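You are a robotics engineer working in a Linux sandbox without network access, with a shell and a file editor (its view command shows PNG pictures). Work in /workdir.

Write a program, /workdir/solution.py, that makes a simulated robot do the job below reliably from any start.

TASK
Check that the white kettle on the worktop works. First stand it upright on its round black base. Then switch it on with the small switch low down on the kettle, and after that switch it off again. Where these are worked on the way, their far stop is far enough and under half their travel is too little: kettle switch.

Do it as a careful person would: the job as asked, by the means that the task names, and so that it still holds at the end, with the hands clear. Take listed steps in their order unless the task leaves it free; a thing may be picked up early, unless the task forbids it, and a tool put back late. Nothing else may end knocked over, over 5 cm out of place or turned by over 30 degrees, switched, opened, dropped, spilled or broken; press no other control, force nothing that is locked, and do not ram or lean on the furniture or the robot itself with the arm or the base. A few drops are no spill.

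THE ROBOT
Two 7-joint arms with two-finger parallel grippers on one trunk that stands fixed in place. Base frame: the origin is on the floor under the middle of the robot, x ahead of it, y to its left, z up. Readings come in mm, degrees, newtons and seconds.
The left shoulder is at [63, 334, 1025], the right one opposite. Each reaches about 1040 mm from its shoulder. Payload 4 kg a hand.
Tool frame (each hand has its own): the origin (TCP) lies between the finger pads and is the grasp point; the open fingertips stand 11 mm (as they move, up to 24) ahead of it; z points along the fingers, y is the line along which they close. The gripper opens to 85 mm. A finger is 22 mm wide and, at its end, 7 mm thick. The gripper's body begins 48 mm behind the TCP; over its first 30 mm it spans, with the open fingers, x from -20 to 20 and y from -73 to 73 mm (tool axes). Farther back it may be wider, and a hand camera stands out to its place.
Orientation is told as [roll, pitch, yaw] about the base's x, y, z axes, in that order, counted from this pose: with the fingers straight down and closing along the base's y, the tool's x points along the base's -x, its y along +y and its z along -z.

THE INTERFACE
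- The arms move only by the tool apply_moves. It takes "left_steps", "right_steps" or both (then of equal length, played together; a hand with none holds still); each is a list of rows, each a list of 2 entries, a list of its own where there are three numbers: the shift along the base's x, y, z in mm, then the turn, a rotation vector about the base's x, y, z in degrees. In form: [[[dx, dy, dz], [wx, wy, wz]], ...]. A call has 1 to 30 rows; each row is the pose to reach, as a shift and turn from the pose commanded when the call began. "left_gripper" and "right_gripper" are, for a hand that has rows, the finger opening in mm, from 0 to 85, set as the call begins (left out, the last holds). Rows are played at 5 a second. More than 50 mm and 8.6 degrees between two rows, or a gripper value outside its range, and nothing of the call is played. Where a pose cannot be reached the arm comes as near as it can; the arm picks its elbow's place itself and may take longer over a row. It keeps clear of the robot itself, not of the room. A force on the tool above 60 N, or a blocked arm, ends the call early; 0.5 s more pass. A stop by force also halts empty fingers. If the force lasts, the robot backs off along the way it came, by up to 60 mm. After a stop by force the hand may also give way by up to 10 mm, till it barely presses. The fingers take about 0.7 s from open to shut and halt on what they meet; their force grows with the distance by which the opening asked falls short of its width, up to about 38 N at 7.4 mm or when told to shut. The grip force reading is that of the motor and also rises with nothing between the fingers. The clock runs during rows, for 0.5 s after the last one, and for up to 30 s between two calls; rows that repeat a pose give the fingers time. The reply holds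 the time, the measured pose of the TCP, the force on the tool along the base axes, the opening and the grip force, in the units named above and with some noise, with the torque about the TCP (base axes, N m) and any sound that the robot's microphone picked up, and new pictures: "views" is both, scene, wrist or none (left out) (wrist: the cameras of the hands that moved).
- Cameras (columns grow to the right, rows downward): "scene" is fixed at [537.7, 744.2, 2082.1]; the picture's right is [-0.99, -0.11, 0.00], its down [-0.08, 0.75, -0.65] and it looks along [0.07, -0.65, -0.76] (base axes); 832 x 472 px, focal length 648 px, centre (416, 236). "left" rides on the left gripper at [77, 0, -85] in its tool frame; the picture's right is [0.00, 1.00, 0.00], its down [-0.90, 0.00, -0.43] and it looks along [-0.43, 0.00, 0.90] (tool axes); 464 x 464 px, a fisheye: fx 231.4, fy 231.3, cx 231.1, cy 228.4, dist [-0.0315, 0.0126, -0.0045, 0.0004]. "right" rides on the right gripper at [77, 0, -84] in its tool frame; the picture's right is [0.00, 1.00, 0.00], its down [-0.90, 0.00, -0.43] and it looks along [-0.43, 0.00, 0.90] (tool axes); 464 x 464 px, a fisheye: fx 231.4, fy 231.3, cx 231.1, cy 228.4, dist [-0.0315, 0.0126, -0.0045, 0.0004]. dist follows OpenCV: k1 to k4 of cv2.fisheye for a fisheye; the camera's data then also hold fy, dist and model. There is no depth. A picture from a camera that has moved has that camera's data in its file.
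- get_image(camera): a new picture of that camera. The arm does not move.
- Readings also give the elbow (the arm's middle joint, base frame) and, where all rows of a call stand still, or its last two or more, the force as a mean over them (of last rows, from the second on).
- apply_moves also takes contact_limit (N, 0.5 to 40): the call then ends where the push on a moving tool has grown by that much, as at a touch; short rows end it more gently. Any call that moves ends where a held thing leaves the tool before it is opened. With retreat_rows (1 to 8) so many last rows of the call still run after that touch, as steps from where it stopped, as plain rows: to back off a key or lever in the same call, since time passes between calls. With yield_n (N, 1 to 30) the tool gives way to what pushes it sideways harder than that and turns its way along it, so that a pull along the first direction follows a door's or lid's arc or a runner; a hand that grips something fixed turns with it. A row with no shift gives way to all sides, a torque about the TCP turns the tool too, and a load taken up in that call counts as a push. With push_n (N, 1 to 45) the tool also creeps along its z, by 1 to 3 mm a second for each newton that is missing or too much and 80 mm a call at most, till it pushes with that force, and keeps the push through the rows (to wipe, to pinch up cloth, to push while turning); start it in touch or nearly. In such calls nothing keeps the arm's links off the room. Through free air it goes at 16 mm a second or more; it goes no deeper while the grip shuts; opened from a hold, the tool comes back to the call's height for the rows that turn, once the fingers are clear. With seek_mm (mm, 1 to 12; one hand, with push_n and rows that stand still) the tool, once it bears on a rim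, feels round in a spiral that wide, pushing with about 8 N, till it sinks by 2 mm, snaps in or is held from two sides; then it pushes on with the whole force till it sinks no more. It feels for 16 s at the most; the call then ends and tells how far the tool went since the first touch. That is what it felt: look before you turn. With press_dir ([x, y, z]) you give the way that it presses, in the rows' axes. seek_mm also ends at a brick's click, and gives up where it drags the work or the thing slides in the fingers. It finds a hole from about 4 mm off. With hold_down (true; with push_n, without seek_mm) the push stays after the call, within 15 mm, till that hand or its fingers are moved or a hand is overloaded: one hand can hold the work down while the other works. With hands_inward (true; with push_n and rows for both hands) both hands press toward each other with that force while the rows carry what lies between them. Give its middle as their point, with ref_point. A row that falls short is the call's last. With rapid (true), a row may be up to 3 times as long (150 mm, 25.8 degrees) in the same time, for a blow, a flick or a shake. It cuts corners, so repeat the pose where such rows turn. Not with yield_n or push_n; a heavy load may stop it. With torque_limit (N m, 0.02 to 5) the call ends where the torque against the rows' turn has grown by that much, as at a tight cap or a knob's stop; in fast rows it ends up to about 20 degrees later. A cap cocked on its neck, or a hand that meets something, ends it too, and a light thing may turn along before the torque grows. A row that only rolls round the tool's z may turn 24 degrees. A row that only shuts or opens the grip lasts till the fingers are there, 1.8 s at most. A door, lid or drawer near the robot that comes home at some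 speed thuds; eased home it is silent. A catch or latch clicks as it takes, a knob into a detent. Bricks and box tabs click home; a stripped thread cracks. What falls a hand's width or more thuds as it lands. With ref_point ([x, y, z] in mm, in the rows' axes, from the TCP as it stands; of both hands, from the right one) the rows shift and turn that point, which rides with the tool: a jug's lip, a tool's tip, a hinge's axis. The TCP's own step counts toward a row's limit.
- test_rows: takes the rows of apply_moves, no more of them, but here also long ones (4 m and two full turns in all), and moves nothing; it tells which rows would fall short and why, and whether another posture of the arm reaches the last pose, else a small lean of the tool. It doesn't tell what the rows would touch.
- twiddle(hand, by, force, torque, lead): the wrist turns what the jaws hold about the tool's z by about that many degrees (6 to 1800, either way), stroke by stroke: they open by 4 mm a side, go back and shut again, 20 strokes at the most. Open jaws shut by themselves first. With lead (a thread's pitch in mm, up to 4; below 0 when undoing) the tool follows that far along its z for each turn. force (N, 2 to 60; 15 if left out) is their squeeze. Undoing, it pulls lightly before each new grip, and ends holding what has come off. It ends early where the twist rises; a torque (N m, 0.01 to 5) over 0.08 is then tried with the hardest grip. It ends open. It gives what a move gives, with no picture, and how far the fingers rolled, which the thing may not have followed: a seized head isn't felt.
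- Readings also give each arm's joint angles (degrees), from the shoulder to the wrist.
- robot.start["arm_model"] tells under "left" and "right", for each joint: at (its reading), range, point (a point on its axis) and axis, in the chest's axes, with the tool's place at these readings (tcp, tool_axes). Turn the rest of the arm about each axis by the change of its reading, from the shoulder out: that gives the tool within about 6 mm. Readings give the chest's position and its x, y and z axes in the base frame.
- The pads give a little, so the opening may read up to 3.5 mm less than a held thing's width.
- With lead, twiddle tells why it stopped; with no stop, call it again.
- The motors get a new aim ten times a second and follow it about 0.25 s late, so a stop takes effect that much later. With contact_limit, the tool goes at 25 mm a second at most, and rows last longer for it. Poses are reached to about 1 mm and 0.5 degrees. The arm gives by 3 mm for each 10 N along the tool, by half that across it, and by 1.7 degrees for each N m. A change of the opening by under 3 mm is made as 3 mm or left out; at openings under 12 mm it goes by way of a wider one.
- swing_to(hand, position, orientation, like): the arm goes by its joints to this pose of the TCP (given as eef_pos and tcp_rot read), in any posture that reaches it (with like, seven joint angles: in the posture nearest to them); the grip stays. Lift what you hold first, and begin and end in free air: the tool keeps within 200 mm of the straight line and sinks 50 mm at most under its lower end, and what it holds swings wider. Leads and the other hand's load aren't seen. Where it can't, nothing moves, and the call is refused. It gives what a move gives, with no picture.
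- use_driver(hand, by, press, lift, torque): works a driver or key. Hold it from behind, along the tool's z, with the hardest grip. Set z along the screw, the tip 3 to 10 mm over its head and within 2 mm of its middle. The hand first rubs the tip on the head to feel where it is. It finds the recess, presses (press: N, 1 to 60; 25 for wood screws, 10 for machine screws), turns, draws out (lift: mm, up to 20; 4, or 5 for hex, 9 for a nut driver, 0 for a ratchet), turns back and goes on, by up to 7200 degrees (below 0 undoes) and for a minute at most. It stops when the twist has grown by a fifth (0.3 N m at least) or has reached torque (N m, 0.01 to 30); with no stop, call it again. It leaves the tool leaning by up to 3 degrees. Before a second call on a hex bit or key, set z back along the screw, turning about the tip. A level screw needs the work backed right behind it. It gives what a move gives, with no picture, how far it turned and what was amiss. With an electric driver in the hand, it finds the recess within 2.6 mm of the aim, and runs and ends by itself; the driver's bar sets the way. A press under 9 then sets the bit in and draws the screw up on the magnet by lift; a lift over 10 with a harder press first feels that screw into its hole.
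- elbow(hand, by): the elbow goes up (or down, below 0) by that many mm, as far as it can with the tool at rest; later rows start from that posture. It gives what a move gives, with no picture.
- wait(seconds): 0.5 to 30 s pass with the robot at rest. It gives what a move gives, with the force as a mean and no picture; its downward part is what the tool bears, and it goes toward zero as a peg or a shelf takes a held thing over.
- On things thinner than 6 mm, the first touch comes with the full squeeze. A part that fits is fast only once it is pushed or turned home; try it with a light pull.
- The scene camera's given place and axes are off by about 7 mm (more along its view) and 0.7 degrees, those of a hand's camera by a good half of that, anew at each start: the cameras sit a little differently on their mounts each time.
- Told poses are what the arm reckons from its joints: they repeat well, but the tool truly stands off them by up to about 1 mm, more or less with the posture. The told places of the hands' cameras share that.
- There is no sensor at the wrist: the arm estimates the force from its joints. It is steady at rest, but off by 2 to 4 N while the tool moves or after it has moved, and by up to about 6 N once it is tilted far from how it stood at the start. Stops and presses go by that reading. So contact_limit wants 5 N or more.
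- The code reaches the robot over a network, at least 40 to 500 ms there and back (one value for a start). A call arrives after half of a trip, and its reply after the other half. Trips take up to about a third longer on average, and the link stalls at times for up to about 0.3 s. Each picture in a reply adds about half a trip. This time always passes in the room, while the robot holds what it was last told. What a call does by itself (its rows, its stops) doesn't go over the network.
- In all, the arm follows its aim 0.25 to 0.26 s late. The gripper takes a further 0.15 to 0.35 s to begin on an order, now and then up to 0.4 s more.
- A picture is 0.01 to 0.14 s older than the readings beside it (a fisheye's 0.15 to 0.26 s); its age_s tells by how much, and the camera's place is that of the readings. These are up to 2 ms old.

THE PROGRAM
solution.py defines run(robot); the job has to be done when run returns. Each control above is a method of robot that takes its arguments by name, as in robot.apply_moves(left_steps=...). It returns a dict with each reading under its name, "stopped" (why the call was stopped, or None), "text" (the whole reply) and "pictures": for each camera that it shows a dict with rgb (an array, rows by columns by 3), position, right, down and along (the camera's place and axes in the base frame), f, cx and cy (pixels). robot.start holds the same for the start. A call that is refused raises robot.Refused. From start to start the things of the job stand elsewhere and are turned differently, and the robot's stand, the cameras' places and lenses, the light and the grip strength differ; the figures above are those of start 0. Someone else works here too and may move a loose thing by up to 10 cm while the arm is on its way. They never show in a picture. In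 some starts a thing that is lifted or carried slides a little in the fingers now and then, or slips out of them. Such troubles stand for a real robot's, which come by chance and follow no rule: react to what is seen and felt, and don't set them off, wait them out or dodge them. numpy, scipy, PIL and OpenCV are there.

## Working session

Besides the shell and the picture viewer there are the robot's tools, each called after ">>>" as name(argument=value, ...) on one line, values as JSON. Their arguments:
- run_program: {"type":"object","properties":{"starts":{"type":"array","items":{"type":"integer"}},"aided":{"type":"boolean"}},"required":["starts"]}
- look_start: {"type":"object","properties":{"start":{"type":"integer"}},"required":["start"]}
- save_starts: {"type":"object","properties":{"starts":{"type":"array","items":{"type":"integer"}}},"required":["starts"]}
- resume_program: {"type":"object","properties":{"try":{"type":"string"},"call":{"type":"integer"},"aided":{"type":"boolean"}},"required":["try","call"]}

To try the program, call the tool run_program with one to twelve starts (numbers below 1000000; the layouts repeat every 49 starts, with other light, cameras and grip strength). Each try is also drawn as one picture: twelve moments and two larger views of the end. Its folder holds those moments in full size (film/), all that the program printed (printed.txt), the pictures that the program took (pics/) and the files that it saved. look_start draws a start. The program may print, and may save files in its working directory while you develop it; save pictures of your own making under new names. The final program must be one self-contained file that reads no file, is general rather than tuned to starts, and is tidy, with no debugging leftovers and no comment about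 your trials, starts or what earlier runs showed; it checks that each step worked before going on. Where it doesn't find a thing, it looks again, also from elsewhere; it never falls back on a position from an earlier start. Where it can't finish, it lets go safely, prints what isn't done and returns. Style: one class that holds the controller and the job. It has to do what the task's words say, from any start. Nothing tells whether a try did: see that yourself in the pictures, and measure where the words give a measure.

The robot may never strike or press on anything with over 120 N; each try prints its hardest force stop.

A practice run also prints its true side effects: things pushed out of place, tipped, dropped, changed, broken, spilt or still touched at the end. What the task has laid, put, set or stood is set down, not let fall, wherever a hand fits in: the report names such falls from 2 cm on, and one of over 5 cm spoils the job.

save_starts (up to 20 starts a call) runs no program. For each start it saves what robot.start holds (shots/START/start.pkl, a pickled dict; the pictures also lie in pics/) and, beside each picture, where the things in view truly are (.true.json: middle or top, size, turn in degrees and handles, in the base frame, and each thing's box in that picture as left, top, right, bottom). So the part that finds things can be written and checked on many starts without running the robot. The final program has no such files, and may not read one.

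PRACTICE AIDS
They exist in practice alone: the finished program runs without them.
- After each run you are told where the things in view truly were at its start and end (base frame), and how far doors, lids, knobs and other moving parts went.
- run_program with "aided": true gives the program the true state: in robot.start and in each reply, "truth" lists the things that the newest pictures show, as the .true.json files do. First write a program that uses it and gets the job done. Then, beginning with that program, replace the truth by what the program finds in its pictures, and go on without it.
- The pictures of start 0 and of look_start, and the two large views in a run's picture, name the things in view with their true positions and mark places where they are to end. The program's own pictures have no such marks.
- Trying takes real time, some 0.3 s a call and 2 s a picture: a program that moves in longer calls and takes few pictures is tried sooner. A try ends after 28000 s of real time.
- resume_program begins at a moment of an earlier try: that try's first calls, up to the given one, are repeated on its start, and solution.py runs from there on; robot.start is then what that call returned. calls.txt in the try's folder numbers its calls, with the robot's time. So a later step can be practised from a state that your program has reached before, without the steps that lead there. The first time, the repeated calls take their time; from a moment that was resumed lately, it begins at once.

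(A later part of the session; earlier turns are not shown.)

```bash
cd /workdir && cat src/geo.py src/see.py
```

```text
"""Stand the kettle on its base, switch it on, and switch it off again.

Lengths are in mm, angles in degrees, and a pose is a 4x4 matrix in the robot's base frame.
"""
import contextlib
import functools
import warnings

import cv2
import numpy as np
from scipy.sparse import csr_matrix
from scipy.sparse.csgraph import dijkstra
from scipy.spatial import cKDTree
from scipy.spatial.transform import Rotation

HANDS = ('left', 'right')
OTHER = {'left': 'right', 'right': 'left'}
UP = np.array([0., 0., 1.])

# The arms.
SHOULDER = {'left': np.array([60., 330., 1025.]), 'right': np.array([60., -330., 1025.])}
SHOULDER_BALLS = np.array([(60, y, z, 55) for y in (330, -330) for z in range(745, 1026, 56)], float)
JOINT_SIGN = {'left': np.array([-1, 1, 1, 1, 1, 1, 1]), 'right': np.array([1, 1, -1, 1, -1, 1, -1])}
UPPER_ARM, FOREARM, WRIST_TO_TCP, LINK_RADIUS = 420.8, 314.4, 309.5, 52.
JOINT_RANGE = np.array([(-175, -45, -175, 6, -175, -117, -175), (175, 126, 175, 145, 175, 117, 175)])
POSTURES = np.array([(swivel, flip) for swivel in range(-80, 81, 10) for flip in (1, -1)])
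JOINT_STRENGTH = np.array([39., 39., 39., 39., 9., 9., 9.])
TOOL_DOWN = np.diag([-1., 1., -1.])

# The things. The kettle's frame lies in the middle of its foot, with x toward the handle.
WORKTOP = 910.
SEAT = 16.
HANDLE = np.array([(58, 0, 179), (96, 0, 179), (114, 0, 171), (122, 0, 153), (126.5, 0, 73),
                   (117, 0, 50), (94, 0, 40), (72, 0, 40)], float)
HANDLE_RADIUS = 11.5
SWITCH_BEARING, SWITCH_PIVOT, SWITCH_TRAVEL = -60., (72., 0., 22.), 14.


# ---------------------------------------------------------------- poses

def unit(v):
    return v / (np.linalg.norm(v, axis=-1, keepdims=True) + 1e-12)


def wrap(angle):
    return (np.asarray(angle) + 180) % 360 - 180


def shift(x=0., y=0., z=0.):
    """Translations; the arguments may be arrays."""
    xyz = np.stack(np.broadcast_arrays(x, y, z), -1)
    T = np.tile(np.eye(4), xyz.shape[:-1] + (1, 1))
    T[..., :3, 3] = xyz
    return T


def spin(rotvec):
    """Rotations by rotation vectors."""
    rotvec = np.asarray(rotvec, float)
    T = np.tile(np.eye(4), rotvec.shape[:-1] + (1, 1))
    R = Rotation.from_rotvec(rotvec.reshape(-1, 3), degrees=True).as_matrix()
    T[..., :3, :3] = R.reshape(rotvec.shape[:-1] + (3, 3))
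    return T


def turn(axis, angle):
    """Rotations about the x, y or z axis."""
    i, j = {'x': (1, 2), 'y': (2, 0), 'z': (0, 1)}[axis]
    sin, cos = np.sin(np.radians(angle)), np.cos(np.radians(angle))
    T = np.tile(np.eye(4), sin.shape + (1, 1))
    T[..., i, i], T[..., i, j], T[..., j, i], T[..., j, j] = cos, -sin, sin, cos
    return T


def aim(bearing, dip):
    """The tool pointing along a bearing and down by dip, with its camera on top."""
    return turn('z', bearing) @ turn('y', np.asarray(dip) - 90.) @ turn('x', 180.)


def standing(x, y, yaw=0., height=0.):
    return shift(x, y, WORKTOP + height) @ turn('z', yaw)


def told_angles(T):
    """A tool's orientation as the robot tells it."""
    with warnings.catch_warnings():
        warnings.simplefilter('ignore')
        return Rotation.from_matrix(T[:3, :3] @ TOOL_DOWN).as_euler('xyz', degrees=True).tolist()


def yaw_of(T):
    return np.degrees(np.arctan2(T[..., 1, 0], T[..., 0, 0]))


def tilt_of(T):
    return np.degrees(np.arccos(np.clip(T[..., 2, 2], -1, 1)))


def place(T, points):
    """Points of the frame T in its parent frame."""
    return points @ np.swapaxes(T[..., :3, :3], -1, -2) + T[..., None, :3, 3]


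def local(T, points):
    """Points of the parent frame in the frame T."""
    return (points - T[:3, 3]) @ T[:3, :3]


def offset(A, B):
    """The shift and the rotation vector that lead from pose A to pose B."""
    turned = Rotation.from_matrix(B[:3, :3] @ A[:3, :3].T).as_rotvec(degrees=True)
    return B[:3, 3] - A[:3, 3], turned


def line(A, B, step=25., angle=6.):
    """Evenly spaced poses from A (left out) to B."""
    moved, turned = offset(A, B)
    count = max(1, int(np.ceil(max(np.linalg.norm(moved) / step, np.linalg.norm(turned) / angle))))
    share = np.arange(1, count + 1)[:, None] / count
    T = spin(share * turned) @ A
    T[:, :3, 3] = A[:3, 3] + share * moved
    return T


def route(poses, step=25., angle=6.):
    """Evenly spaced poses through a list of poses, the first included."""
    return np.concatenate([[poses[0]]] + [line(A, B, step, angle) for A, B in zip(poses, poses[1:])])


def switch_frame(angle):
    """The switch's frame in the kettle's: on its pivot, with x along the paddle."""
    return turn('z', SWITCH_BEARING) @ shift(*SWITCH_PIVOT) @ turn('y', angle)


# ---------------------------------------------------------------- the robot's body

def euler_zyz(M, sign):
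    middle = sign * np.arccos(np.clip(M[..., 2, 2], -1, 1))
    return np.degrees(np.stack([np.arctan2(sign * M[..., 1, 2], sign * M[..., 0, 2]), middle,
                                np.arctan2(sign * M[..., 2, 1], -sign * M[..., 2, 0])], -1))


def solve_arm(hand, T, swivel, flip):
    """Joint angles, elbow and wrist for tool poses, with the elbow swung from upright by swivel."""
    wrist = T[..., :3, 3] - WRIST_TO_TCP * T[..., :3, 2]
    span = np.linalg.norm(wrist - SHOULDER[hand], axis=-1, keepdims=True)
    along = (wrist - SHOULDER[hand]) / span
    span = np.clip(span, UPPER_ARM - FOREARM + 1, UPPER_ARM + FOREARM - 0.01)
    ahead = (UPPER_ARM ** 2 - FOREARM ** 2 + span ** 2) / (2 * span)
    up = unit(UP - along[..., 2:] * along)
    swivel = np.radians(swivel)
    out = np.cos(swivel) * up + np.sin(swivel) * np.cross(along, up)
    elbow = ahead * along + np.sqrt(UPPER_ARM ** 2 - ahead ** 2) * out
    upper, fore = unit(elbow), unit(span * along - elbow)
    hinge = unit(np.cross(upper, fore))
    upper_axes = np.stack([np.cross(hinge, upper), hinge, upper], -1)
    fore_axes = np.stack([np.cross(hinge, fore), hinge, fore], -1)
    first, second = euler_zyz(upper_axes, 1), euler_zyz(upper_axes, -1)
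    joints = np.concatenate([
        np.where((abs(first[..., 2:]) < 130) | (first[..., 1:2] > 35), first, second),
        np.degrees(np.arccos((upper * fore).sum(-1, keepdims=True))),
        euler_zyz(np.swapaxes(fore_axes, -1, -2) @ T[..., :3, :3] * [-1, -1, 1], flip)], -1)
    return joints * JOINT_SIGN[hand], SHOULDER[hand] + elbow, wrist


def arm_pose(hand, joints):
    """Tool poses, elbows, wrists and the joints' axes for joint angles."""
    frames = [shift(*SHOULDER[hand])]
    angles = np.moveaxis(joints * JOINT_SIGN[hand], -1, 0)
    for axis, angle, length in zip('zyzyzyz', angles, (0, 0, UPPER_ARM, FOREARM, 0, 0, WRIST_TO_TCP)):
        frames.append(frames[-1] @ turn(axis, angle))
        frames[-1][..., :3, 3] += length * frames[-1][..., :3, 2]
    axes = np.stack([frame[..., :3, 2 - i % 2] for i, frame in enumerate(frames[1:])], -2) * JOINT_SIGN[hand][:, None]
    return frames[-1] * [-1, -1, 1, 1], frames[3][..., :3, 3], frames[4][..., :3, 3], axes


def swivel_of(hand, joints):
    """How far the elbow is swung from upright, about the line from the shoulder to the wrist."""
    _, elbow, wrist, _ = arm_pose(hand, joints)
    along, out = unit(wrist - SHOULDER[hand]), elbow - SHOULDER[hand]
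    up = unit(UP - along[..., 2:] * along)
    return np.degrees(np.arctan2((out * np.cross(along, up)).sum(-1), (out * up).sum(-1)))


def track_arm(hand, joints, path):
    """The joint angles along a path, which the robot follows from each posture with the least motion."""
    track = [joints]
    for T in np.repeat(path[1:], 2, 0):
        tool, elbow, wrist, axes = arm_pose(hand, joints)
        pivots = np.stack(3 * [SHOULDER[hand] + 0 * elbow] + [elbow] + 3 * [wrist], 1)
        J = np.concatenate([np.cross(axes, tool[:, None, :3, 3] - pivots) / WRIST_TO_TCP, axes], -1)
        error = np.column_stack([(T - tool)[:, :3, 3] / WRIST_TO_TCP, np.cross(tool[:, :3, :3], T[:3, :3], axis=-2).sum(-1) / 2])
        joints = joints + np.degrees(J @ np.linalg.solve(np.swapaxes(J, 1, 2) @ J + 1e-4 * np.eye(6), error[..., None]))[..., 0]
        track.append(joints)
    return np.stack(track[::2], 1)


def joint_torques(hand, tool, elbow, wrist, axes):
    """The torques (N m) that the joints bear while the hand holds the kettle."""
    shoulder = SHOULDER[hand] + 0 * elbow
    links = ((shoulder, elbow, 22.8, 214), (elbow, wrist, 15.8, 158), (wrist, tool[..., :3, 3], 40.3, 238))
    torques = np.zeros(axes.shape[:-1])
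    pivots = np.stack(3 * [shoulder] + [elbow] + 3 * [wrist], -2)
    for (root, tip, weight, middle), joints in zip(links, (3, 4, 7)):
        lever = (root + middle * unit(tip - root))[..., None, :] - pivots
        torques[..., :joints] += weight / 1000 * (lever[..., 0] * axes[..., 1] - lever[..., 1] * axes[..., 0])[..., :joints]
    return torques


def link_points(hand, elbow, wrist, count=5):
    """Points along the upper arm and the forearm."""
    share = np.linspace(0, 1, count + 1)[1:, None]
    elbow, wrist = elbow[..., None, :], wrist[..., None, :]
    return np.concatenate([SHOULDER[hand] + share * (elbow - SHOULDER[hand]), elbow + share * (wrist - elbow)], -2)


def joint_room(joints):
    """How many degrees the joints keep from the ends of their travel."""
    return np.minimum(JOINT_RANGE[1] - joints, joints - JOINT_RANGE[0]).min(-1)


def hand_balls(gap):
    """Spheres (x, y, z, radius) that cover the hand, in the tool frame."""
    half = gap / 2
    out = np.sqrt(57.5 ** 2 - (half - 5.5) ** 2) - 44
    finger = [(x, half + 5, out + z, 6) for x in (-5, 5) for z in (5, -7, -19)]
    finger += [(x, half + 7.5, out - 33.5, 6.5) for x in (-13, 13)]
    finger += [(x, half / 2 + 10, out / 2 - 55, 7) for x in (-13, 13)]
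    finger += [(0, half + 20, out - 40, 14), (0, half / 2 + 40, out - 62, 15), (0, 52, -82, 20),
               (-8, 7, -57, 9), (8, 7, -57, 9), (-16, 14, -84, 22), (16, 14, -84, 22), (80, 8, -98, 27), (60, 25, -150, 33)]
    finger = np.array(finger)
    middle = [(0, 0, -112, 40), (-42, 0, -100, 25), (0, 0, -150, 46), (0, 0, -190, 46),
              (0, 0, -230, 46), (0, 0, -270, 48), (0, 0, -WRIST_TO_TCP, 54)]
    return np.concatenate([finger, finger * [1, -1, 1, 1], middle])


# ---------------------------------------------------------------- distances to the things

def box_distance(p, centre, half):
    d = abs(p - centre) - half
    return np.linalg.norm(np.maximum(d, 0), axis=-1) + np.minimum(d.max(-1), 0)


def can_distance(p, x, radius, top, taper=0.):
    side = np.hypot(p[..., 0] - x, p[..., 1]) - radius + taper * np.clip(p[..., 2], 0, top)
    above = np.maximum(p[..., 2] - top, -p[..., 2])
    return np.hypot(np.maximum(side, 0), np.maximum(above, 0)) + np.minimum(np.maximum(side, above), 0)


def tube_distance(p, chain, radius):
    nearest = np.inf
    for a, b in zip(np.asarray(chain, float), np.asarray(chain, float)[1:]):
        share = np.clip((p - a) @ (b - a) / ((b - a) @ (b - a)), 0, 1)
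        nearest = np.minimum(nearest, np.linalg.norm(p - a - share[..., None] * (b - a), axis=-1))
    return nearest - radius


def jug_distance(p):
    """The distance from the kettle's body and lid."""
    return np.minimum.reduce([can_distance(p, 0, 79, 200, 0.095), can_distance(p, 0, 35, 206), can_distance(p, -13, 12, 226)])


def kettle_distance(p):
    paddle = box_distance(local(turn('z', SWITCH_BEARING), p), (102, 0, 18), (24, 13, 7))
    spout = tube_distance(p, [(-50, 0, 165), (-68, 0, 188)], 14)
    return np.minimum.reduce([jug_distance(p), paddle, spout, tube_distance(p, HANDLE, HANDLE_RADIUS)])


def toaster_distance(p):
    return np.minimum(box_distance(p, (0, 0, 85), (115, 65, 85)) - 20,
                      box_distance(p, (-145, 0, 100), (20, 22, 75)))


DISTANCE = {'kettle': kettle_distance,
            'toaster': toaster_distance,
            'base': lambda p: can_distance(p, 0, 90, 22),
            'mug': lambda p: np.minimum(can_distance(p, 0, 42, 96), box_distance(p, (56, 0, 55), (22, 22, 35))),
            'wall': lambda p: -p[..., 0],
            'worktop': lambda p: p[..., 2],
            'mast': lambda p: np.hypot(p[..., 0], p[..., 1]) - 30}


def distance(things, points):
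    """How far points lie from the nearest of the things."""
    nearest = np.full(points.shape[:-1], 500.)
    for name, pose in things.items():
        nearest = np.minimum(nearest, DISTANCE[name](local(pose, points)))
    return nearest


def clearance(things, T, balls):
    """How far the spheres of a frame at the poses T keep from the things."""
    return (distance(things, place(T, balls[:, :3])) - balls[:, 3]).min(-1)


def without(things, *names):
    return {name: pose for name, pose in things.items() if name not in names}


def kettle_balls():
    """Spheres that cover the kettle's outline."""
    ring = [(r * np.cos(a), r * np.sin(a), z, 10) for r, z in ((68, 10), (62, 80), (56, 150), (52, 195))
            for a in np.radians(np.arange(0, 360, 22.5))]
    paddle = place(turn('z', SWITCH_BEARING), np.array([(120, -7, 22), (120, 7, 22), (102, 0, 22)]))
    bar = np.concatenate([HANDLE[1:-1], np.linspace(HANDLE[3], HANDLE[4], 5)[1:-1]])
    return np.concatenate([ring, [(*p, 7) for p in paddle], [(*p, HANDLE_RADIUS) for p in bar], [(-68, 0, 188, 14)]])


KETTLE_BALLS = kettle_balls()


# ---------------------------------------------------------------- what the things look like

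DARK, LIGHT, PLAIN, UNKNOWN = range(4)
CAMERAS = ('scene', 'left', 'right')
MOUNT_SPREAD = np.array([[5, 5, 10, .45, .45, .45, .15]] + [[3, 3, 5, .3, .3, .3, .15]] * 2)
VIEW_SPREAD = np.array([.7, .7, .7, .08, .08, .08])
GRID_STEP = 5.
WORK_AREA = ((50., 1300.), (-950., 1150.))
FAIR_FIT, GOOD_FIT = 0.5, 0.68
LOOSE = {'kettle': (6., 3.), 'base': (1.5, 0.5)}


def ring(radius, z, x=0., count=48):
    angle = np.radians(np.arange(count) * 360 / count)
    return np.stack([x + radius * np.cos(angle), radius * np.sin(angle), np.full(count, z)], -1)


def block(xs, ys, zs):
    return np.array([(x, y, z) for x in xs for y in ys for z in zs], float)


def kettle_pieces(switch):
    """Convex pieces (tone, corner points) of the kettle, with its switch at that angle."""
    lid = np.concatenate([ring(59, 195), ring(58, 200), ring(30, 205.6)])
    lid[:, 0] = np.maximum(lid[:, 0], -41.8)
    hinge = switch_frame(switch)
    gauge = np.concatenate([block([75], (-13, 13), [35]), block([65], (-13, 13), [150])])
    pieces = [(DARK, np.concatenate([ring(77.6, 1), ring(77.6, 16)])),
              (LIGHT, np.concatenate([ring(78.8, 16), ring(61, 195)])),
              (UNKNOWN, np.array([(-80, 0, 197), (-38, 48, 197), (-38, -48, 197), (-55, 0, 185)], float)),
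              (DARK, lid),
              (DARK, np.concatenate([ring(11.5, z, -12.8, 16) for z in (218.4, 224.4)])),
              (UNKNOWN, block((55, 66), (-20, 20), (194, 201))),
              (UNKNOWN, place(turn('z', -110), gauge)),
              (DARK, place(hinge, block((25, 54), (-12.6, 12.6), (-2.3, 1)))),
              (UNKNOWN, place(hinge, block((4, 20), (-5, 5), (-3, 3))))]
    sin, cos = np.sin(np.radians(np.linspace(0, 90, 5))), np.cos(np.radians(np.linspace(0, 90, 5)))
< truncated lines 349-441 >
...12)
            rim = centre + rim[:, :1] * across + rim[:, 1:2] * np.cross(unit(centre), across)
            cv2.fillPoly(free, [np.clip(pixels(view, rim), -3000, 3000).round().astype(np.int32)], 0)
    view['free'] = free = cv2.morphologyEx(free, cv2.MORPH_OPEN, np.ones((13, 13)))
    view['level'] = level = np.percentile(view['gray'][free > 0], 60) if free.any() else 255.
    soft = cv2.GaussianBlur(rgb, (0, 0), 1.)
    green = (soft[..., 1] - np.maximum(soft[..., 0], soft[..., 2])) / (soft[..., 1] + 20)
    view['green'] = np.clip((green - 0.08) / 0.1, 0, 1)
    view['dark'] = np.clip((0.7 - view['gray'] / level) / 0.3, 0, 1) * (1 - view['green'])
    return view


def outline(view, corners):
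    """Points along the outline of a convex piece, in order, some pixels apart."""
    p = local(view['pose'], corners)
    axis = unit(p.mean(0))
    if axis[2] < 0.25 or (p @ axis).min() < 15:
        return None
    across = unit(np.cross((0, 1, 0), axis))
    flat = p @ np.stack([across, np.cross(axis, across)], -1) / (p @ axis)[:, None]
    order = cv2.convexHull((flat * 1000).astype(np.float32), returnPoints=False).ravel()
    order = np.append(order, order[0])
    run = np.append(0, np.cumsum(np.linalg.norm(np.diff(pixels(view, p[order]), axis=0), axis=1)))
    spots = np.linspace(0, run[-1], int(np.clip(run[-1] / 1.5, 8, 400)), endpoint=False)
    return np.stack([np.interp(spots, run, corners[order, k]) for k in range(3)], -1)


def paint(view, things, switch=0.):
    """Draws the things' pieces from far to near. Gives the picture of piece numbers and the pieces."""
    pieces = [(name, tone, place(pose, corners)) for name, pose in things.items()
              for tone, corners in pieces_of(name, switch)]
    pieces.sort(key=lambda piece: -np.linalg.norm(piece[2].mean(0) - view['pose'][:3, 3]))
    numbers = np.zeros(view['gray'].shape, np.uint8)
    drawn = [(None, PLAIN, None)]
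    for name, tone, corners in pieces:
        edge = outline(view, corners)
        if edge is not None:
            polygon = np.clip(pixels(view, local(view['pose'], edge)), -3000, 3000)
            cv2.fillPoly(numbers, [(polygon * 8).round().astype(np.int32)], len(drawn), shift=3)
            drawn.append((name, tone, edge))
    return numbers, drawn


def model_edges(view, things, switch):
    """Where dark should meet light: the thing, the point and the way to the light side in the picture."""
    numbers, drawn = paint(view, things, switch)
    tones = np.where(view['free'], np.array([piece[1] for piece in drawn], np.uint8)[numbers], np.uint8(UNKNOWN))
    names, points, normals = [], [np.zeros((0, 3))], [np.zeros((0, 2))]
    for number, (name, tone, edge) in enumerate(drawn):
        if tone not in (DARK, LIGHT):
            continue
        spots = pixels(view, local(view['pose'], edge))
        along = unit(np.roll(spots, -1, 0) - np.roll(spots, 1, 0))
        outward = along[:, ::-1] * (1, -1)
        probes = spots[:, None] + np.array([-3.5, -1.5, 2, 4])[:, None] * outward[:, None]
        seen = sample(tones, probes, UNKNOWN, False)
        beyond = (seen[:, 2:] == DARK) if tone == LIGHT else (seen[:, 2:] == LIGHT) | (seen[:, 2:] == PLAIN)
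        good = (sample(numbers, probes, 0, False)[:, 1] == number) & (seen[:, :2] == tone).all(1) & beyond.all(1)
        good &= (np.arange(len(good)) % 2 == 0) & ((along * np.roll(along, 1, 0)).sum(1) > 0.9)
        names += [name] * good.sum()
        points.append(edge[good])
        normals.append(outward[good] * (1 if tone == DARK else -1))
    return np.array(names, str), np.concatenate(points), np.concatenate(normals)


def find_edges(view, spots, normals, reach):
    """How far along each normal a step from dark to light lies, and how clear it is."""
    steps = np.arange(-reach - 3, reach + 3.1, 0.5)
    sideways = normals[:, None, None, ::-1] * (1, -1) * np.array([-1., 0, 1])[:, None]
    profile = sample(view['gray'], spots[:, None, None] + steps[:, None, None] * normals[:, None, None] + sideways).mean(2)
    slope = (profile[:, 8:-4] - profile[:, 4:-8])
    inner, outer = profile[:, 1:-11], profile[:, 11:-1]
    clear = np.clip((outer - inner) / (outer + 0.1 * view['level']), 0, 1)
    steps = steps[6:-6]
    peak = np.zeros(slope.shape, bool)
    peak[:, 1:-1] = (slope[:, 1:-1] >= slope[:, :-2]) & (slope[:, 1:-1] > slope[:, 2:]) & (slope[:, 1:-1] > 0.04 * view['level'])
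    merit = peak * clear * np.sqrt(np.maximum(slope, 0)) * np.exp(-0.5 * (steps / reach) ** 2)
    best, rows = np.clip(merit.argmax(1), 1, len(steps) - 2), np.arange(len(spots))
    before, at, after = (slope[rows, best + k] for k in (-1, 0, 1))
    fine = np.clip(0.25 * (after - before) / np.maximum(2 * at - before - after, 1e-3), -0.25, 0.25)
    return steps[best] + fine, np.clip((clear[rows, best] - 0.15) / 0.2, 0, 1) * peak[rows, best]


def plane_maps(view, free, xs, ys, z):
    """What a view shows on a level plane: its tints, its edges by bearing, and where it sees at all."""
    spots = pixels(view, local(view['pose'], np.stack(np.broadcast_arrays(xs[:, None], ys, WORKTOP + z), -1)))
    seen = sample(free, spots, 0, False).astype(np.float32)
    along_x, along_y = np.gradient(cv2.GaussianBlur(np.log(sample(view['gray'], spots) + 0.05 * view['level']), (0, 0), 0.7))
    steep = np.hypot(along_x, along_y) + 1e-6
    return {'seen': seen, 'dark': seen * sample(view['dark'], spots), 'green': seen * sample(view['green'], spots),
            'edge': seen * np.clip((steep - 0.03) / 0.1, 0, 1), 'x': along_x / steep, 'y': along_y / steep}


def search(views, name, known, slack, area=WORK_AREA, count=1):
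    """The likeliest poses of a thing on the worktop, each with its score from 0 to 1."""
    yaws, fixed, turning = template(name)
    xs, ys = (np.arange(low, high, GRID_STEP) for low, high in area)
    border = 30

    def response(planes, chosen, yaw, seen=False):
        score = np.zeros((len(xs) - 2 * border, len(ys) - 2 * border), np.float32)
        cos, sin = np.cos(np.radians(yaw)), np.sin(np.radians(yaw))
        for x, y, z, weight, kind in chosen:
            maps = planes[z]
            kind = 'seen' if seen else kind if isinstance(kind, str) else round((kind + yaw) / 15) % 24
            if kind not in maps:
                facing = maps['x'] * np.float32(np.cos(kind * np.pi / 12)) + maps['y'] * np.float32(np.sin(kind * np.pi / 12))
                maps[kind] = maps['edge'] * np.clip(facing * 4 - 3, 0, 1)
            i, j = border + round((x * cos - y * sin) / GRID_STEP), border + round((x * sin + y * cos) / GRID_STEP)
            score += float(max(weight, 0) if seen else weight) * maps[kind][i:i + score.shape[0], j:j + score.shape[1]]
        return score

    total, coverage = 0., 0.
    for view in views:
        free = view['free'] * (paint(view, known)[0] == 0)
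        planes = {z: plane_maps(view, free, xs, ys, z) for z in {mark[2] for mark in fixed + turning}}
        still = response(planes, fixed, 0)
        near = np.ones((2 * round(slack[view['camera']] / GRID_STEP) + 1,) * 2)
        scores = (still + response(planes, turning, yaw) for yaw in yaws)
        total = total + np.array([0.8 * cv2.dilate(score, near) + 0.2 * score for score in scores])
        coverage = coverage + response(planes, fixed + turning, 0, seen=True)
    total = total / (coverage + 1.5)
    found = []
    for _ in range(count):
        k, i, j = np.unravel_index(total.argmax(), total.shape)
        found.append((standing(xs[i + border], ys[j + border], yaws[k]), float(total[k, i, j])))
        total[:, max(i - 10, 0):i + 11, max(j - 10, 0):j + 11] = -1
    return found


OWN_EDGES = np.array([[(-11, 42.5, -18), (-11, 42.6, 7)], [(-8, 42.5, 11), (8, 42.6, 11)],
                      [(19.5, 23.6, -55.4), (19.5, 32, -46)], [(14, 7.5, -50.5), (14, 11.5, -50.5)]], float)


def own_edges(view):
    """Points on the outline of the open hand in its own camera, and the way to the light side."""
    points, normals = [np.zeros((0, 3))], [np.zeros((0, 2))]
    for side in (1, -1) if 'open hand' in view else ():
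        for ends in OWN_EDGES * (1, side, 1):
            points.append(place(view['open hand'], np.linspace(*ends, 6)))
            along = unit(np.gradient(pixels(view, local(view['pose'], points[-1])), axis=0))
            normals.append(along[:, ::-1] * (side, -side))
    return np.concatenate(points), np.concatenate(normals)


def edge_errors(view, things, switch, reach, bloom):
    """How far the edges in a picture lie from the model's, and how that changes with the poses."""
    names, points, normals = model_edges(view, things, switch)
    own_points, own_normals = own_edges(view)
    names = np.append(names, ['hand'] * len(own_points))
    points, normals = np.concatenate([points, own_points]), np.concatenate([normals, own_normals])
    if not len(points):
        return None
    p = local(view['pose'], points)
    spots = pixels(view, p)
    error, clear = find_edges(view, spots, normals, reach)
    slope = np.stack([((pixels(view, p + 0.1 * step) - spots) * normals).sum(1) * 10 for step in np.eye(3)], -1)
    return {'names': names, 'error': error - bloom, 'clear': clear, 'points': points,
            'spread': np.hypot(0.6, 0.6 * np.linalg.norm(slope, axis=1)),
            'by camera': -np.column_stack([slope, np.radians(np.cross(p, slope))]),
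            'by point': slope @ view['pose'][:3, :3].T}


def refine(views, things, calibration, freedom, switch=0., reaches=(12, 8, 5, 3)):
    """Fits the poses of the things named in freedom, and the cameras' mounts, to the edges in the views.

    freedom gives the spread of each thing's height and tilt. Returns the things, the calibration and,
    for each thing, the share of its edges that were found.
    """
    things, first = dict(things), dict(things)
    mounts, trust = calibration['mounts'].copy(), calibration['trust']
    slips = np.zeros((len(views), 6))
    slot = {name: 21 + slips.size + 6 * i for i, name in enumerate(freedom)}
    size = 21 + slips.size + 6 * len(slot)
    prior = np.zeros((size, size))
    prior[:21, :21] = trust
    spreads = [VIEW_SPREAD] * len(views) + [(30, 30, rise, tilt, tilt, 0.1 if name == 'base' else 15)
                                            for name, (rise, tilt) in freedom.items()]
    prior[21:, 21:] = np.diag(np.concatenate(spreads) ** -2.)
    for reach in reaches:
        rows, found = [np.zeros((0, size))], []
        for i, view in enumerate(views):
            camera = CAMERAS.index(view['camera'])
            view['pose'] = nudged(view['told'], mounts[camera, :6] + slips[i])
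            edges = edge_errors(view, things, switch, reach, mounts[camera, 6])
            if edges is None:
                continue
            J = np.zeros((len(edges['error']), size))
            J[:, 7 * camera:7 * camera + 6], J[:, 7 * camera + 6] = edges['by camera'], 1
            on_hand = edges['names'] == 'hand'
            J[~on_hand, 21 + 6 * i:27 + 6 * i] = edges['by camera'][~on_hand]
            for name, at in slot.items():
                mine = edges['names'] == name
                lever, slope = edges['points'][mine] - things[name][:3, 3], edges['by point'][mine]
                J[mine, at:at + 6] = np.column_stack([slope, np.radians(np.cross(lever, slope))])
            rows.append(J)
            found.append(edges)
        if not found:
            return things, calibration, dict.fromkeys(slot, 0.)
        J = np.concatenate(rows)
        names, error, clear, spread = (np.concatenate([edges[key] for edges in found]) for key in ('names', 'error', 'clear', 'spread'))
        drift = np.concatenate([(mounts - calibration['mounts']).ravel(), slips.ravel()] +
                               [np.concatenate(offset(first[name], things[name])) for name in slot])
        step = np.zeros(size)
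        for scale in np.geomspace(reach / 2, max(reach / 6, 0.7), 8):
            weight = 0.5 * clear / spread ** 2 / (1 + ((error - J @ step) / (spread * scale * 1.5)) ** 2) ** 2
            information = prior + J.T @ (weight[:, None] * J)
            step = np.linalg.solve(information, J.T @ (weight * error) - prior @ drift)
        mounts += step[:21].reshape(3, 7)
        slips += step[21:21 + slips.size].reshape(-1, 6)
        for name, at in slot.items():
            moved = spin(step[at + 3:at + 6]) @ things[name]
            moved[:3, 3] = things[name][:3, 3] + step[at:at + 3]
            things[name] = moved
    matched = clear * (abs(error - J @ step) < 1.5 * spread)
    quality = {name: matched[names == name].sum() / ((names == name).sum() + 10) for name in slot}
    learnt = np.linalg.inv(np.linalg.inv(information)[:21, :21])
    trust = 0.85 * learnt + 0.15 * np.diag(MOUNT_SPREAD.ravel() ** -2.)
    return things, {'mounts': mounts, 'trust': trust}, quality


def fresh_calibration():
    return {'mounts': np.zeros((3, 7)), 'trust': np.diag(MOUNT_SPREAD.ravel() ** -2.)}


def fit(views, things, calibration, freedom, switch):
    """Refines until the poses have come to rest."""
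    for _ in range(3):
        before = things
        things, learnt, quality = refine(views, before, calibration, freedom, switch)
        if all(np.linalg.norm(offset(before[name], things[name])) < 4 for name in freedom):
            break
    return things, learnt, quality


def best_fit(views, name, poses, things, calibration):
    """Fits a thing from one pose after the other. Gives the pose that fits best and the quality of that fit."""
    best = (None, 0.)
    for pose in poses:
        fitted, _, quality = fit(views, {**things, name: pose}, calibration, {name: LOOSE[name]}, 0.)
        best = max(best, (fitted[name], quality[name]), key=lambda item: item[1])
        if best[1] > GOOD_FIT:
            break
    return best


def find(views, name, things, calibration, slack):
    """Looks all over the worktop for the kettle or the base. Gives its pose and the quality of the fit."""
    poses = [pose for pose, _ in search(views, name, without(things, name, 'base'), slack, count=5)]
    pose, quality = best_fit(views, name, poses, things, calibration)
    if name == 'kettle' and 0.2 < quality < GOOD_FIT:
        poses = standing(*pose[:2, 3], yaw_of(pose) + np.arange(0, 360, 20), pose[2, 3] - WORKTOP)
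        return best_fit(views, name, poses, things, calibration)
    return pose, quality


def switch_match(views, things, angle):
    """The share of the paddle's edges that show where they would with the switch at that angle."""
    found, sought = 0., 5.
    for view in views:
        edges = edge_errors(view, things, angle, 3, 0.)
        if edges:
            on_paddle = box_distance(local(things['kettle'] @ switch_frame(angle), edges['points']), (40, 0, 0), (15, 13, 3)) < 0.5
            found += (edges['clear'] * np.exp(-0.5 * (edges['error'] / edges['spread']) ** 2))[on_paddle].sum()
            sought += on_paddle.sum()
    return found / sought
```

```bash
cd /workdir && cat src/plan.py
```

```text
# ---------------------------------------------------------------- planning
# A motion's room is the least that it keeps from any limit, scaled so that AMPLE is comfortable and 0 is none.

OPEN = 50.
HIGH = WORKTOP + 380.
CARRY_HEIGHT = 38.
CARRY_GRASP = shift(88, 0, 153) @ aim(180, 0)
SLIPS = np.array([(0, -7), (0, 7), (-8, 0), (0, -15), (-8, -10), (0, 15), (-16, 0), (0, -24), (-16, -18)])
OPEN_HAND = hand_balls(OPEN)
LATTICE_STEP, YAWS = 25., np.arange(0, 360, 10)
AMPLE = 12.


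@functools.lru_cache()
def turning_grasps():
    """Pinches on the handle's top bar from all sides that the kettle leaves free, the firmest first."""
    r, dip, lean, roll, short = np.array([(r, dip, lean, roll, short) for r in (88, 96, 104) for dip in range(0, 131, 10)
                                          for lean in range(-90, 91, 10) for roll in (0, 180) for short in (0, 12)]).T
    grasps = shift(r, 0, 179) @ turn('x', lean) @ aim(180, dip) @ turn('z', roll) @ shift(z=-short)
    room = np.min([clearance({'kettle': shift()}, grasps @ shift(z=-back), OPEN_HAND) for back in (0, 15, 30, 45)], 0)
    shut = hand_balls(2 * HANDLE_RADIUS)
    room = np.minimum(room, (jug_distance(place(grasps, shut[:, :3])) - shut[:, 3]).min(-1) + 2)
    order = np.argsort(abs(lean) / 15 + short - np.minimum(room, 10))
    return grasps[order[room[order] > 3]]


def switch_grasp(angle, dip):
    """A pinch on the sides of the paddle when it stands at that angle."""
    return switch_frame(angle) @ shift(44, 0, 0) @ aim(180, dip) @ shift(z=-10)


def way_up(hand, T):
    """Poses from T up to a safe height. A level hand rises straight, any other tips with the arm about the shoulder."""
    if abs(T[2, 2]) < 0.25:
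        return route([T, shift(z=max(HIGH - T[2, 3], 1)) @ T], 30)
    arm = T[:3, 3] - SHOULDER[hand]
    rise = np.arcsin(np.clip(np.array([arm[2], HIGH - SHOULDER[hand][2]]) / np.linalg.norm(arm), -1, 1))
    angle = max(np.degrees(rise[1] - rise[0]), 1)
    steps = np.linspace(0, angle, int(np.radians(angle) * np.linalg.norm(arm) / 30) + 2)[:, None]
    return shift(*SHOULDER[hand]) @ spin(steps * unit(np.cross(arm, UP))) @ shift(*-SHOULDER[hand]) @ T


def way_out(hand, grasp, back=45.):
    """Poses from a grasp back along the fingers and then up."""
    clear = grasp @ shift(z=-back)
    return np.concatenate([route([grasp, clear], 15), way_up(hand, clear)[1:]])


def price(room):
    return 1 + (AMPLE / np.maximum(room, 0.05)) ** 2


def posture_room(hand, joints, things):
    """The room that postures leave to the joints and to the arm's links."""
    _, elbow, wrist, _ = arm_pose(hand, joints)
    links = distance(without(things, 'base'), link_points(hand, elbow, wrist)[..., 2:, :]).min(-1)
    return np.minimum(joint_room(joints), links - LINK_RADIUS - 10)


def load_room(hand, joints):
    """The room that postures leave to the motors while the hand holds the kettle.

    Neither the shoulder nor one wrist joint alone can hold it far out, so they have to be askew to the load.
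    """
    return 250 * (1 - abs(joint_torques(hand, *arm_pose(hand, joints)) / JOINT_STRENGTH).max(-1))


def hand_room(poses, things):
    """The room that the open hand has among everything but the kettle."""
    near = {name: things[name] for name in ('worktop', 'base')}
    return np.minimum(0.6 * clearance(without(things, 'kettle', *near), poses, OPEN_HAND),
                      4 * clearance(near, poses, OPEN_HAND) - 8)


def kettle_room(poses, things):
    """The room that the kettle has among the things. It may leave a tight place in which it stands."""
    room = np.inf
    for name, pose in without(things, 'kettle', 'worktop').items():
        gap, now = (clearance({name: pose}, T, KETTLE_BALLS) for T in (poses, things['kettle']))
        room = np.minimum(room, (gap + max(4 - now, 0)) * (2 if name in ('base', 'wall') else 0.6))
    return room


def way_room(way, things):
    """The room that the hand has on a way out of a grasp."""
    off_kettle = clearance({'kettle': things['kettle']}, way[2:], OPEN_HAND).min()
    return min(hand_room(way, things).min(), 6 * off_kettle - 6)


def track_room(hand, tracks, things):
    """The room that an arm has along runs of postures. There is none where its wrist has to whirl round."""
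    smooth = abs(np.diff(tracks[..., 4:], axis=-2)).max((-1, -2)) < 40
    return np.where(smooth, posture_room(hand, tracks, things).min(-1), -50)


def postures_along(hand, path, things, need):
    """The best postures for the empty hand's path, and their room.

    The elbow is taken to keep its swivel. Where that comes near the needed room, the way that it drifts is worked out.
    """
    tracks = solve_arm(hand, path[None], POSTURES[:, :1, None], POSTURES[:, 1:])[0]
    room = track_room(hand, tracks, things)
    if room.max() > need - 3:
        tracks = track_arm(hand, tracks[:, 0], path)
        room = track_room(hand, tracks, things)
    inward = np.maximum(POSTURES[:, 0] * np.sign(SHOULDER[hand][1]), 0)
    liking = -0.06 * abs(POSTURES[:, 0]) - 0.1 * inward - 0.01 * abs(tracks[:, 0, 4:]).sum(1)
    best = np.argmax(np.minimum(room, 25) + liking + 100 * (room > need))
    return tracks[best], room[best]


def rough_room(hand, paths):
    """For each of many paths, how much room the joints have along it at best."""
    return joint_room(solve_arm(hand, paths[None], POSTURES[:, :1, None, None], POSTURES[:, 1:, None])[0]).min(2).max(0)


def plan_switch(things, roughly=False):
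    """The hand, and its dip, with the most room to work the switch."""
    plans = [{'room': 0.}]
    for hand in HANDS:
        for dip in (46, 40, 53):
            stroke = things['kettle'] @ switch_grasp(np.linspace(0, SWITCH_TRAVEL + 4, 4), dip)
            way = way_out(hand, stroke[0])
            room = min(way_room(way, things), hand_room(stroke, things).min(), 2 * AMPLE - abs(dip - 46))
            if room > plans[-1]['room']:
                postures, free = postures_along(hand, np.concatenate([way[::-1], stroke[1:]]), things, 500 if roughly else 0)
                if free > plans[-1]['room']:
                    plans.append({'do': 'switch', 'hand': hand, 'dip': dip, 'postures': postures, 'room': min(room, free)})
    return plans[-1]


def plan_stroke(things, angle, need):
    """A pinch with which one hand can turn the kettle about its own axis by that angle."""
    poses = things['kettle'] @ turn('z', np.linspace(0, angle, int(abs(angle) / 6) + 2))
    for grasps in np.array_split(turning_grasps(), 12):
        strokes = poses @ grasps[:, None]
        rooms = {hand: rough_room(hand, strokes[:, [0, len(poses) // 2, -1]]) for hand in HANDS}
        for i, hand in ((i, hand) for i in range(len(grasps)) for hand in HANDS if rooms[hand][i] > need):
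            way_in, way_off = way_out(hand, strokes[i, 0]), way_out(hand, strokes[i, -1])
            if min(hand_room(strokes[i], things).min(), way_room(way_in, things),
                   way_room(way_off, {**things, 'kettle': poses[-1]})) > need:
                path = np.concatenate([way_in[::-1], strokes[i, 1:], way_off[1:]])
                postures, room = postures_along(hand, path, without(things, 'kettle'), need)
                if room > need:
                    return {'do': 'turn', 'hand': hand, 'grasp': grasps[i], 'postures': postures, 'angle': angle}
    return None


def plan_turn(things, angle):
    """A turn of the kettle where it stands, by that angle or by a part of it."""
    parts = [angle] + [angle * share for share in (0.6, 0.35) if abs(angle) > 40]
    return next(filter(None, (plan_stroke(things, part, need) for need in (AMPLE, 7, 3) for part in parts)), None)


def plan_carry(hand, things, poses, postures, onto_base):
    """The carrying of the kettle through poses and postures, with the hand's ways to it and from it."""
    swivels = swivel_of(hand, postures)
    way_in, way_off = (solve_arm(hand, way_out(hand, kettle @ CARRY_GRASP), swivels[end], np.sign(postures[end, 5]))[0]
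                       for end, kettle in ((0, things['kettle']), (-1, shift(z=onto_base * SEAT - CARRY_HEIGHT) @ poses[-1])))
    return {'do': 'carry', 'hand': hand, 'grasp': CARRY_GRASP, 'postures': np.concatenate([way_in[::-1], postures, way_off]),
            'route': poses, 'swivels': swivels, 'onto base': onto_base}


def seat_of(base, yaw):
    """The kettle's pose on the base."""
    return standing(*base[:2, 3], yaw, SEAT)


def lattice(things):
    """A grid for the kettle that holds its own spot, as the first, and the base's, as the second.

    Gives the cells, the kettle's poses in them, yaw by yaw, and whether it may be stood there.
    No spot lies nearer than these two to the worktop's edge.
    """
    start, goal, inward = things['kettle'][:2, 3], things['base'][:2, 3], things['wall'][:2, 0]
    span, along = np.linalg.norm(goal - start), unit(goal - start + 1e-3)
    count = int(span / LATTICE_STEP) + 1
    cells = [(0, 0), (count, 0)]
    cells = np.array(cells + [(i, j) for i in range(-2, count + 3) for j in range(-6, 7) if (i, j) not in cells])
    ahead = np.interp(cells[:, 0], (-2, 0, count, count + 2), (-2 * LATTICE_STEP, 0, span, span + 2 * LATTICE_STEP))
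    spots = start + np.outer(ahead, along) + np.outer(cells[:, 1] * LATTICE_STEP, (-along[1], along[0]))
    depth = (spots - start) @ inward
    stops = (cells % 2 == 0).all(1) & (abs(cells[:, 1]) <= 2) & (depth > 30) & (np.linalg.norm(spots - goal, axis=1) > 185)
    heights = np.zeros(len(spots))
    stops[:2], heights[:2] = True, (things['kettle'][2, 3] - WORKTOP, SEAT)
    poses = standing(spots[:, :1], spots[:, 1:], yaw_of(things['kettle']) + YAWS, heights[:, None])
    keep = depth > min(0, depth[1]) - 1
    return cells[keep], poses[keep], stops[keep]


def holds(hand, things, cells, poses, stops):
    """The ways in which a hand can hold the kettle over the lattice.

    Gives for each the spot, the yaw and the posture, the price of taking the kettle up or leaving it so,
    and the pairs of them that are one step apart, with that step's price.
    The elbow keeps to one side, where it can be steered. Over the base the arm may sag, as the base then bears the kettle.
    """
    lifted = poses.copy()
    lifted[..., 2, 3] = WORKTOP + CARRY_HEIGHT
    swivels = POSTURES[abs(POSTURES[:, 0]) > 15]
    spot, yaw = np.nonzero(joint_room(solve_arm(hand, lifted @ CARRY_GRASP, 0, 1)[0] * np.eye(7)[3] + 75 * (1 - np.eye(7)[3])) > 0)
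    room = np.minimum(hand_room(lifted[spot, yaw] @ CARRY_GRASP, things), kettle_room(lifted[spot, yaw], without(things, 'base')))
    joints = solve_arm(hand, lifted[spot, yaw, None] @ CARRY_GRASP, swivels[:, :1], swivels[:, 1])[0]
    pose, swivel = np.nonzero((joint_room(joints) > 0) & (room[:, None] > 0))
    spot, yaw, joints = spot[pose], yaw[pose], joints[pose, swivel]
    load = load_room(hand, joints)
    over_base = np.linalg.norm(poses[spot, 0, :2, 3] - things['base'][:2, 3], axis=1) < 55
    room = np.min([room[pose], posture_room(hand, joints, without(things, 'kettle')),
                   np.maximum(load, over_base * (2 + load / 8))], 0)
    spot, yaw, swivel, joints, room = (values[room > 0.5] for values in (spot, yaw, swivel, joints, room))

    ends = np.flatnonzero(stops[spot])
    grasps = shift(z=[[0], [0], [225]]) @ poses[spot[ends], yaw[ends]] @ CARRY_GRASP @ shift(z=[[0], [-45], [-45]])
    empty = solve_arm(hand, grasps, swivels[swivel[ends], :1], swivels[swivel[ends], 1])[0]
    free = np.minimum(hand_room(grasps, things), posture_room(hand, empty, without(things, 'kettle'))).min(0)
    taking = np.full(len(spot), np.inf)
    taking[ends] = 4 + 2 * (price(free) + price(room[ends]))

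    places = np.column_stack([cells[spot] + 10, yaw, swivels[swivel] * (0.1, 2) + 10])
    a, b = cKDTree(places, boxsize=(999, 999, len(YAWS), 999, 999)).query_pairs(1.8, output_type='ndarray').T
    steps = (0.3 + (np.linalg.norm(joints[a] - joints[b], axis=1) / 15) ** 2) * (price(room[a]) + price(room[b])) / 2
    return spot, yaw, joints, taking, (a, b, steps)


def plan_next(things, seated):
    """The first step on the cheapest way to the kettle standing on its base with the switch in reach, or None.

    The way leads through a graph whose nodes are the kettle standing, being turned, and being held by either hand.
    """
    cells, poses, stops = lattice(things)
    seat = 0 if seated else 1
    if seated:
        cells, poses, stops = cells[:1], poses[:1], stops[:1]
    stands = np.arange(len(poses) * len(YAWS)).reshape(len(poses), -1)
    turns, done = stands + stands.size, 2 * stands.size
    room = kettle_room(poses, things)
    room[seat] = kettle_room(poses[seat], without(things, 'base'))
    switches = [plan_switch({**things, 'kettle': pose}, roughly=True)['room'] for pose in poses[seat]]
    edges = [(stands[seat], done, 4 * price(np.array(switches))), (stands[stops], turns[stops], 7),
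             (turns[stops], np.roll(turns[stops], 1, 1), 0.2 * (price(room) + np.roll(price(room), 1, 1))[stops])]
    held = []
    for hand in () if seated else HANDS:
        spot, yaw, joints, taking, (a, b, steps) = holds(hand, things, cells, poses, stops)
        nodes = done + 1 + len(held) + np.arange(len(spot))
        edges += [(nodes[a], nodes[b], steps), (stands[spot, yaw], nodes, taking + price(room[spot, yaw]))]
        held += zip([hand] * len(spot), spot, yaw, joints)
    a, b, cost = np.concatenate([np.reshape(np.broadcast_arrays(*edge), (3, -1)) for edge in edges], 1)
    for _ in range(12):
        usable = cost < 2000
        graph = csr_matrix((cost[usable], (a[usable].astype(int), b[usable].astype(int))), (done + 1 + len(held),) * 2)
        onward = dijkstra(graph, False, done, return_predecessors=True)[1]
        way = [0, onward[0]]
        while way[-1] >= stands.size and way[-1] != done:
            way.append(onward[way[-1]])
        if way[1] < 0:
            break
        if way[1] > done:
            hands, spot, yaw, joints = map(np.array, zip(*(held[node - done - 1] for node in way[1:-1])))
            lifted = standing(*poses[spot, yaw, :2, 3].T, yaw_of(poses[spot, yaw]), CARRY_HEIGHT)
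            return plan_carry(str(hands[0]), things, lifted, joints, spot[-1] == seat)
        if way[1] == done:
            plan, doubted = plan_switch(things), way
        else:
            plan, doubted = plan_turn(things, wrap(np.diff(YAWS[np.array(way[1:-1]) - stands.size])).sum()), way[1:3]
        if plan and 'do' in plan:
            return plan
        cost[np.isin(a, doubted) & np.isin(b, doubted)] = np.inf
    return None


def room_of(things):
    """The fixed surroundings. The toaster stands square to the wall, some way in front of it."""
    facing = turn('z', yaw_of(things['toaster']) if 'toaster' in things else 0.)
    behind = {'toaster': 215, 'base': 95, 'kettle': 140}
    depths = [things[name][:3, 3] @ facing[:3, 0] + behind[name] for name in behind if name in things]
    return {'wall': facing @ shift(max(depths, default=900.)), 'worktop': standing(0, 0), 'mast': shift(20)}


def arm_balls(hand, tool, elbow, gap):
    """Spheres that cover a whole arm."""
    links = link_points(hand, elbow, place(tool, np.array([(0, 0, -WRIST_TO_TCP)]))[..., 0, :], 8)
    balls = hand_balls(gap)
    centres = np.concatenate([place(tool, balls[:, :3]), links], -2)
    radii = np.append(balls[:, 3], [LINK_RADIUS] * links.shape[-2])
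    return np.concatenate([centres, np.broadcast_to(radii[:, None], centres.shape[:-1] + (1,))], -1)


def arm_room(balls, things, other_arm):
    """How far arms, given as spheres, keep from the things and from the other arm."""
    other_arm = other_arm[other_arm[:, 3] > 20]
    apart = np.linalg.norm(balls[..., None, :3] - other_arm[:, :3], axis=-1) - other_arm[:, 3] - 15
    return (np.minimum(distance(things, balls[..., :3]), apart.min(-1)) - balls[..., 3]).min(-1)


def swing_legs(hand, joints):
    """Cuts a straight way in joint angles into legs along which the tool keeps near a straight line."""
    points = arm_pose(hand, joints)[0][:, :3, 3]

    def straight(first, last):
        leg = points[first:last + 1]
        return (tube_distance(leg, [leg[0], leg[-1] + 0.01], 0).max() < 140
                and leg[:, 2].min() > min(leg[0, 2], leg[-1, 2]) - 30)

    ends = [0]
    while ends[-1] < len(joints) - 1:
        ends.append(next(last for last in range(len(joints) - 1, ends[-1], -1) if straight(ends[-1], last)))
    return list(joints[ends[1:]])


def plan_swings(hand, start, goal, things, other_arm, chance, direct=True):
    """Postures through which an arm gets from one posture to another through free air, or None."""
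    def room(joints):
        return arm_room(arm_balls(hand, *arm_pose(hand, joints)[:2], 85), things, other_arm)

    def free(a, b):
        joints = np.linspace(a, b, int(abs(b - a).max() / 6) + 2)
        return joints if room(joints).min() > need else None

    need = min(35, room(np.array([start, goal])).min() - 3)
    way = free(start, goal) if direct else None
    if way is not None:
        return swing_legs(hand, way)
    options = []
    for _ in range(300):
        via = start + chance.uniform(0, 1, 7) * (goal - start) + chance.normal(0, 1, 7) * (15, 12, 15, 15, 15, 40, 15)
        high = arm_pose(hand, via)[0][2, 3] > HIGH - 60
        if high and joint_room(via) > 8 and -25 < via[1] < 80 and abs(via).max() < 170 and room(via) > need:
            ways = free(start, via), free(via, goal)
            if all(way is not None for way in ways):
                options.append(swing_legs(hand, ways[0]) + swing_legs(hand, ways[1]))
        if len(options) > 3:
            break
    return min(options, key=len, default=None)


def lookouts(hand, target, things, other_arm):
    """Postures from which a hand sees the target and is out of the other arm's way, the best first."""
    side = np.sign(SHOULDER[hand][1])
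    spots = np.array([(x, side * y, z) for x in (470, 390, 310, 230) for y in (290, 170, 420, 550) for z in (HIGH, HIGH + 90)])
    bearings = np.degrees(np.arctan2(target[1] - spots[:, 1], target[0] - spots[:, 0]))
    poses = shift(*spots.T) @ aim(bearings, np.array([40, 55])[:, None])
    joints, elbows, _ = solve_arm(hand, poses, np.zeros((2, 1, 1, 1)), np.array([1, -1])[:, None, None])
    rooms = arm_room(arm_balls(hand, poses, elbows[0], 85), things, other_arm)
    merit = np.minimum(rooms, 80) + np.minimum(joint_room(joints), 25) - 0.04 * np.linalg.norm(spots - target, axis=1)
    merit -= 12 * (abs(spots[:, 1]) < 200) + 0.05 * abs(joints[..., 4]) + 100 * (joint_room(joints) < 6) + 100 * (joints[..., 1] < -25)
    return joints.reshape(-1, 7)[np.argsort(-merit.ravel())[:4]]
```

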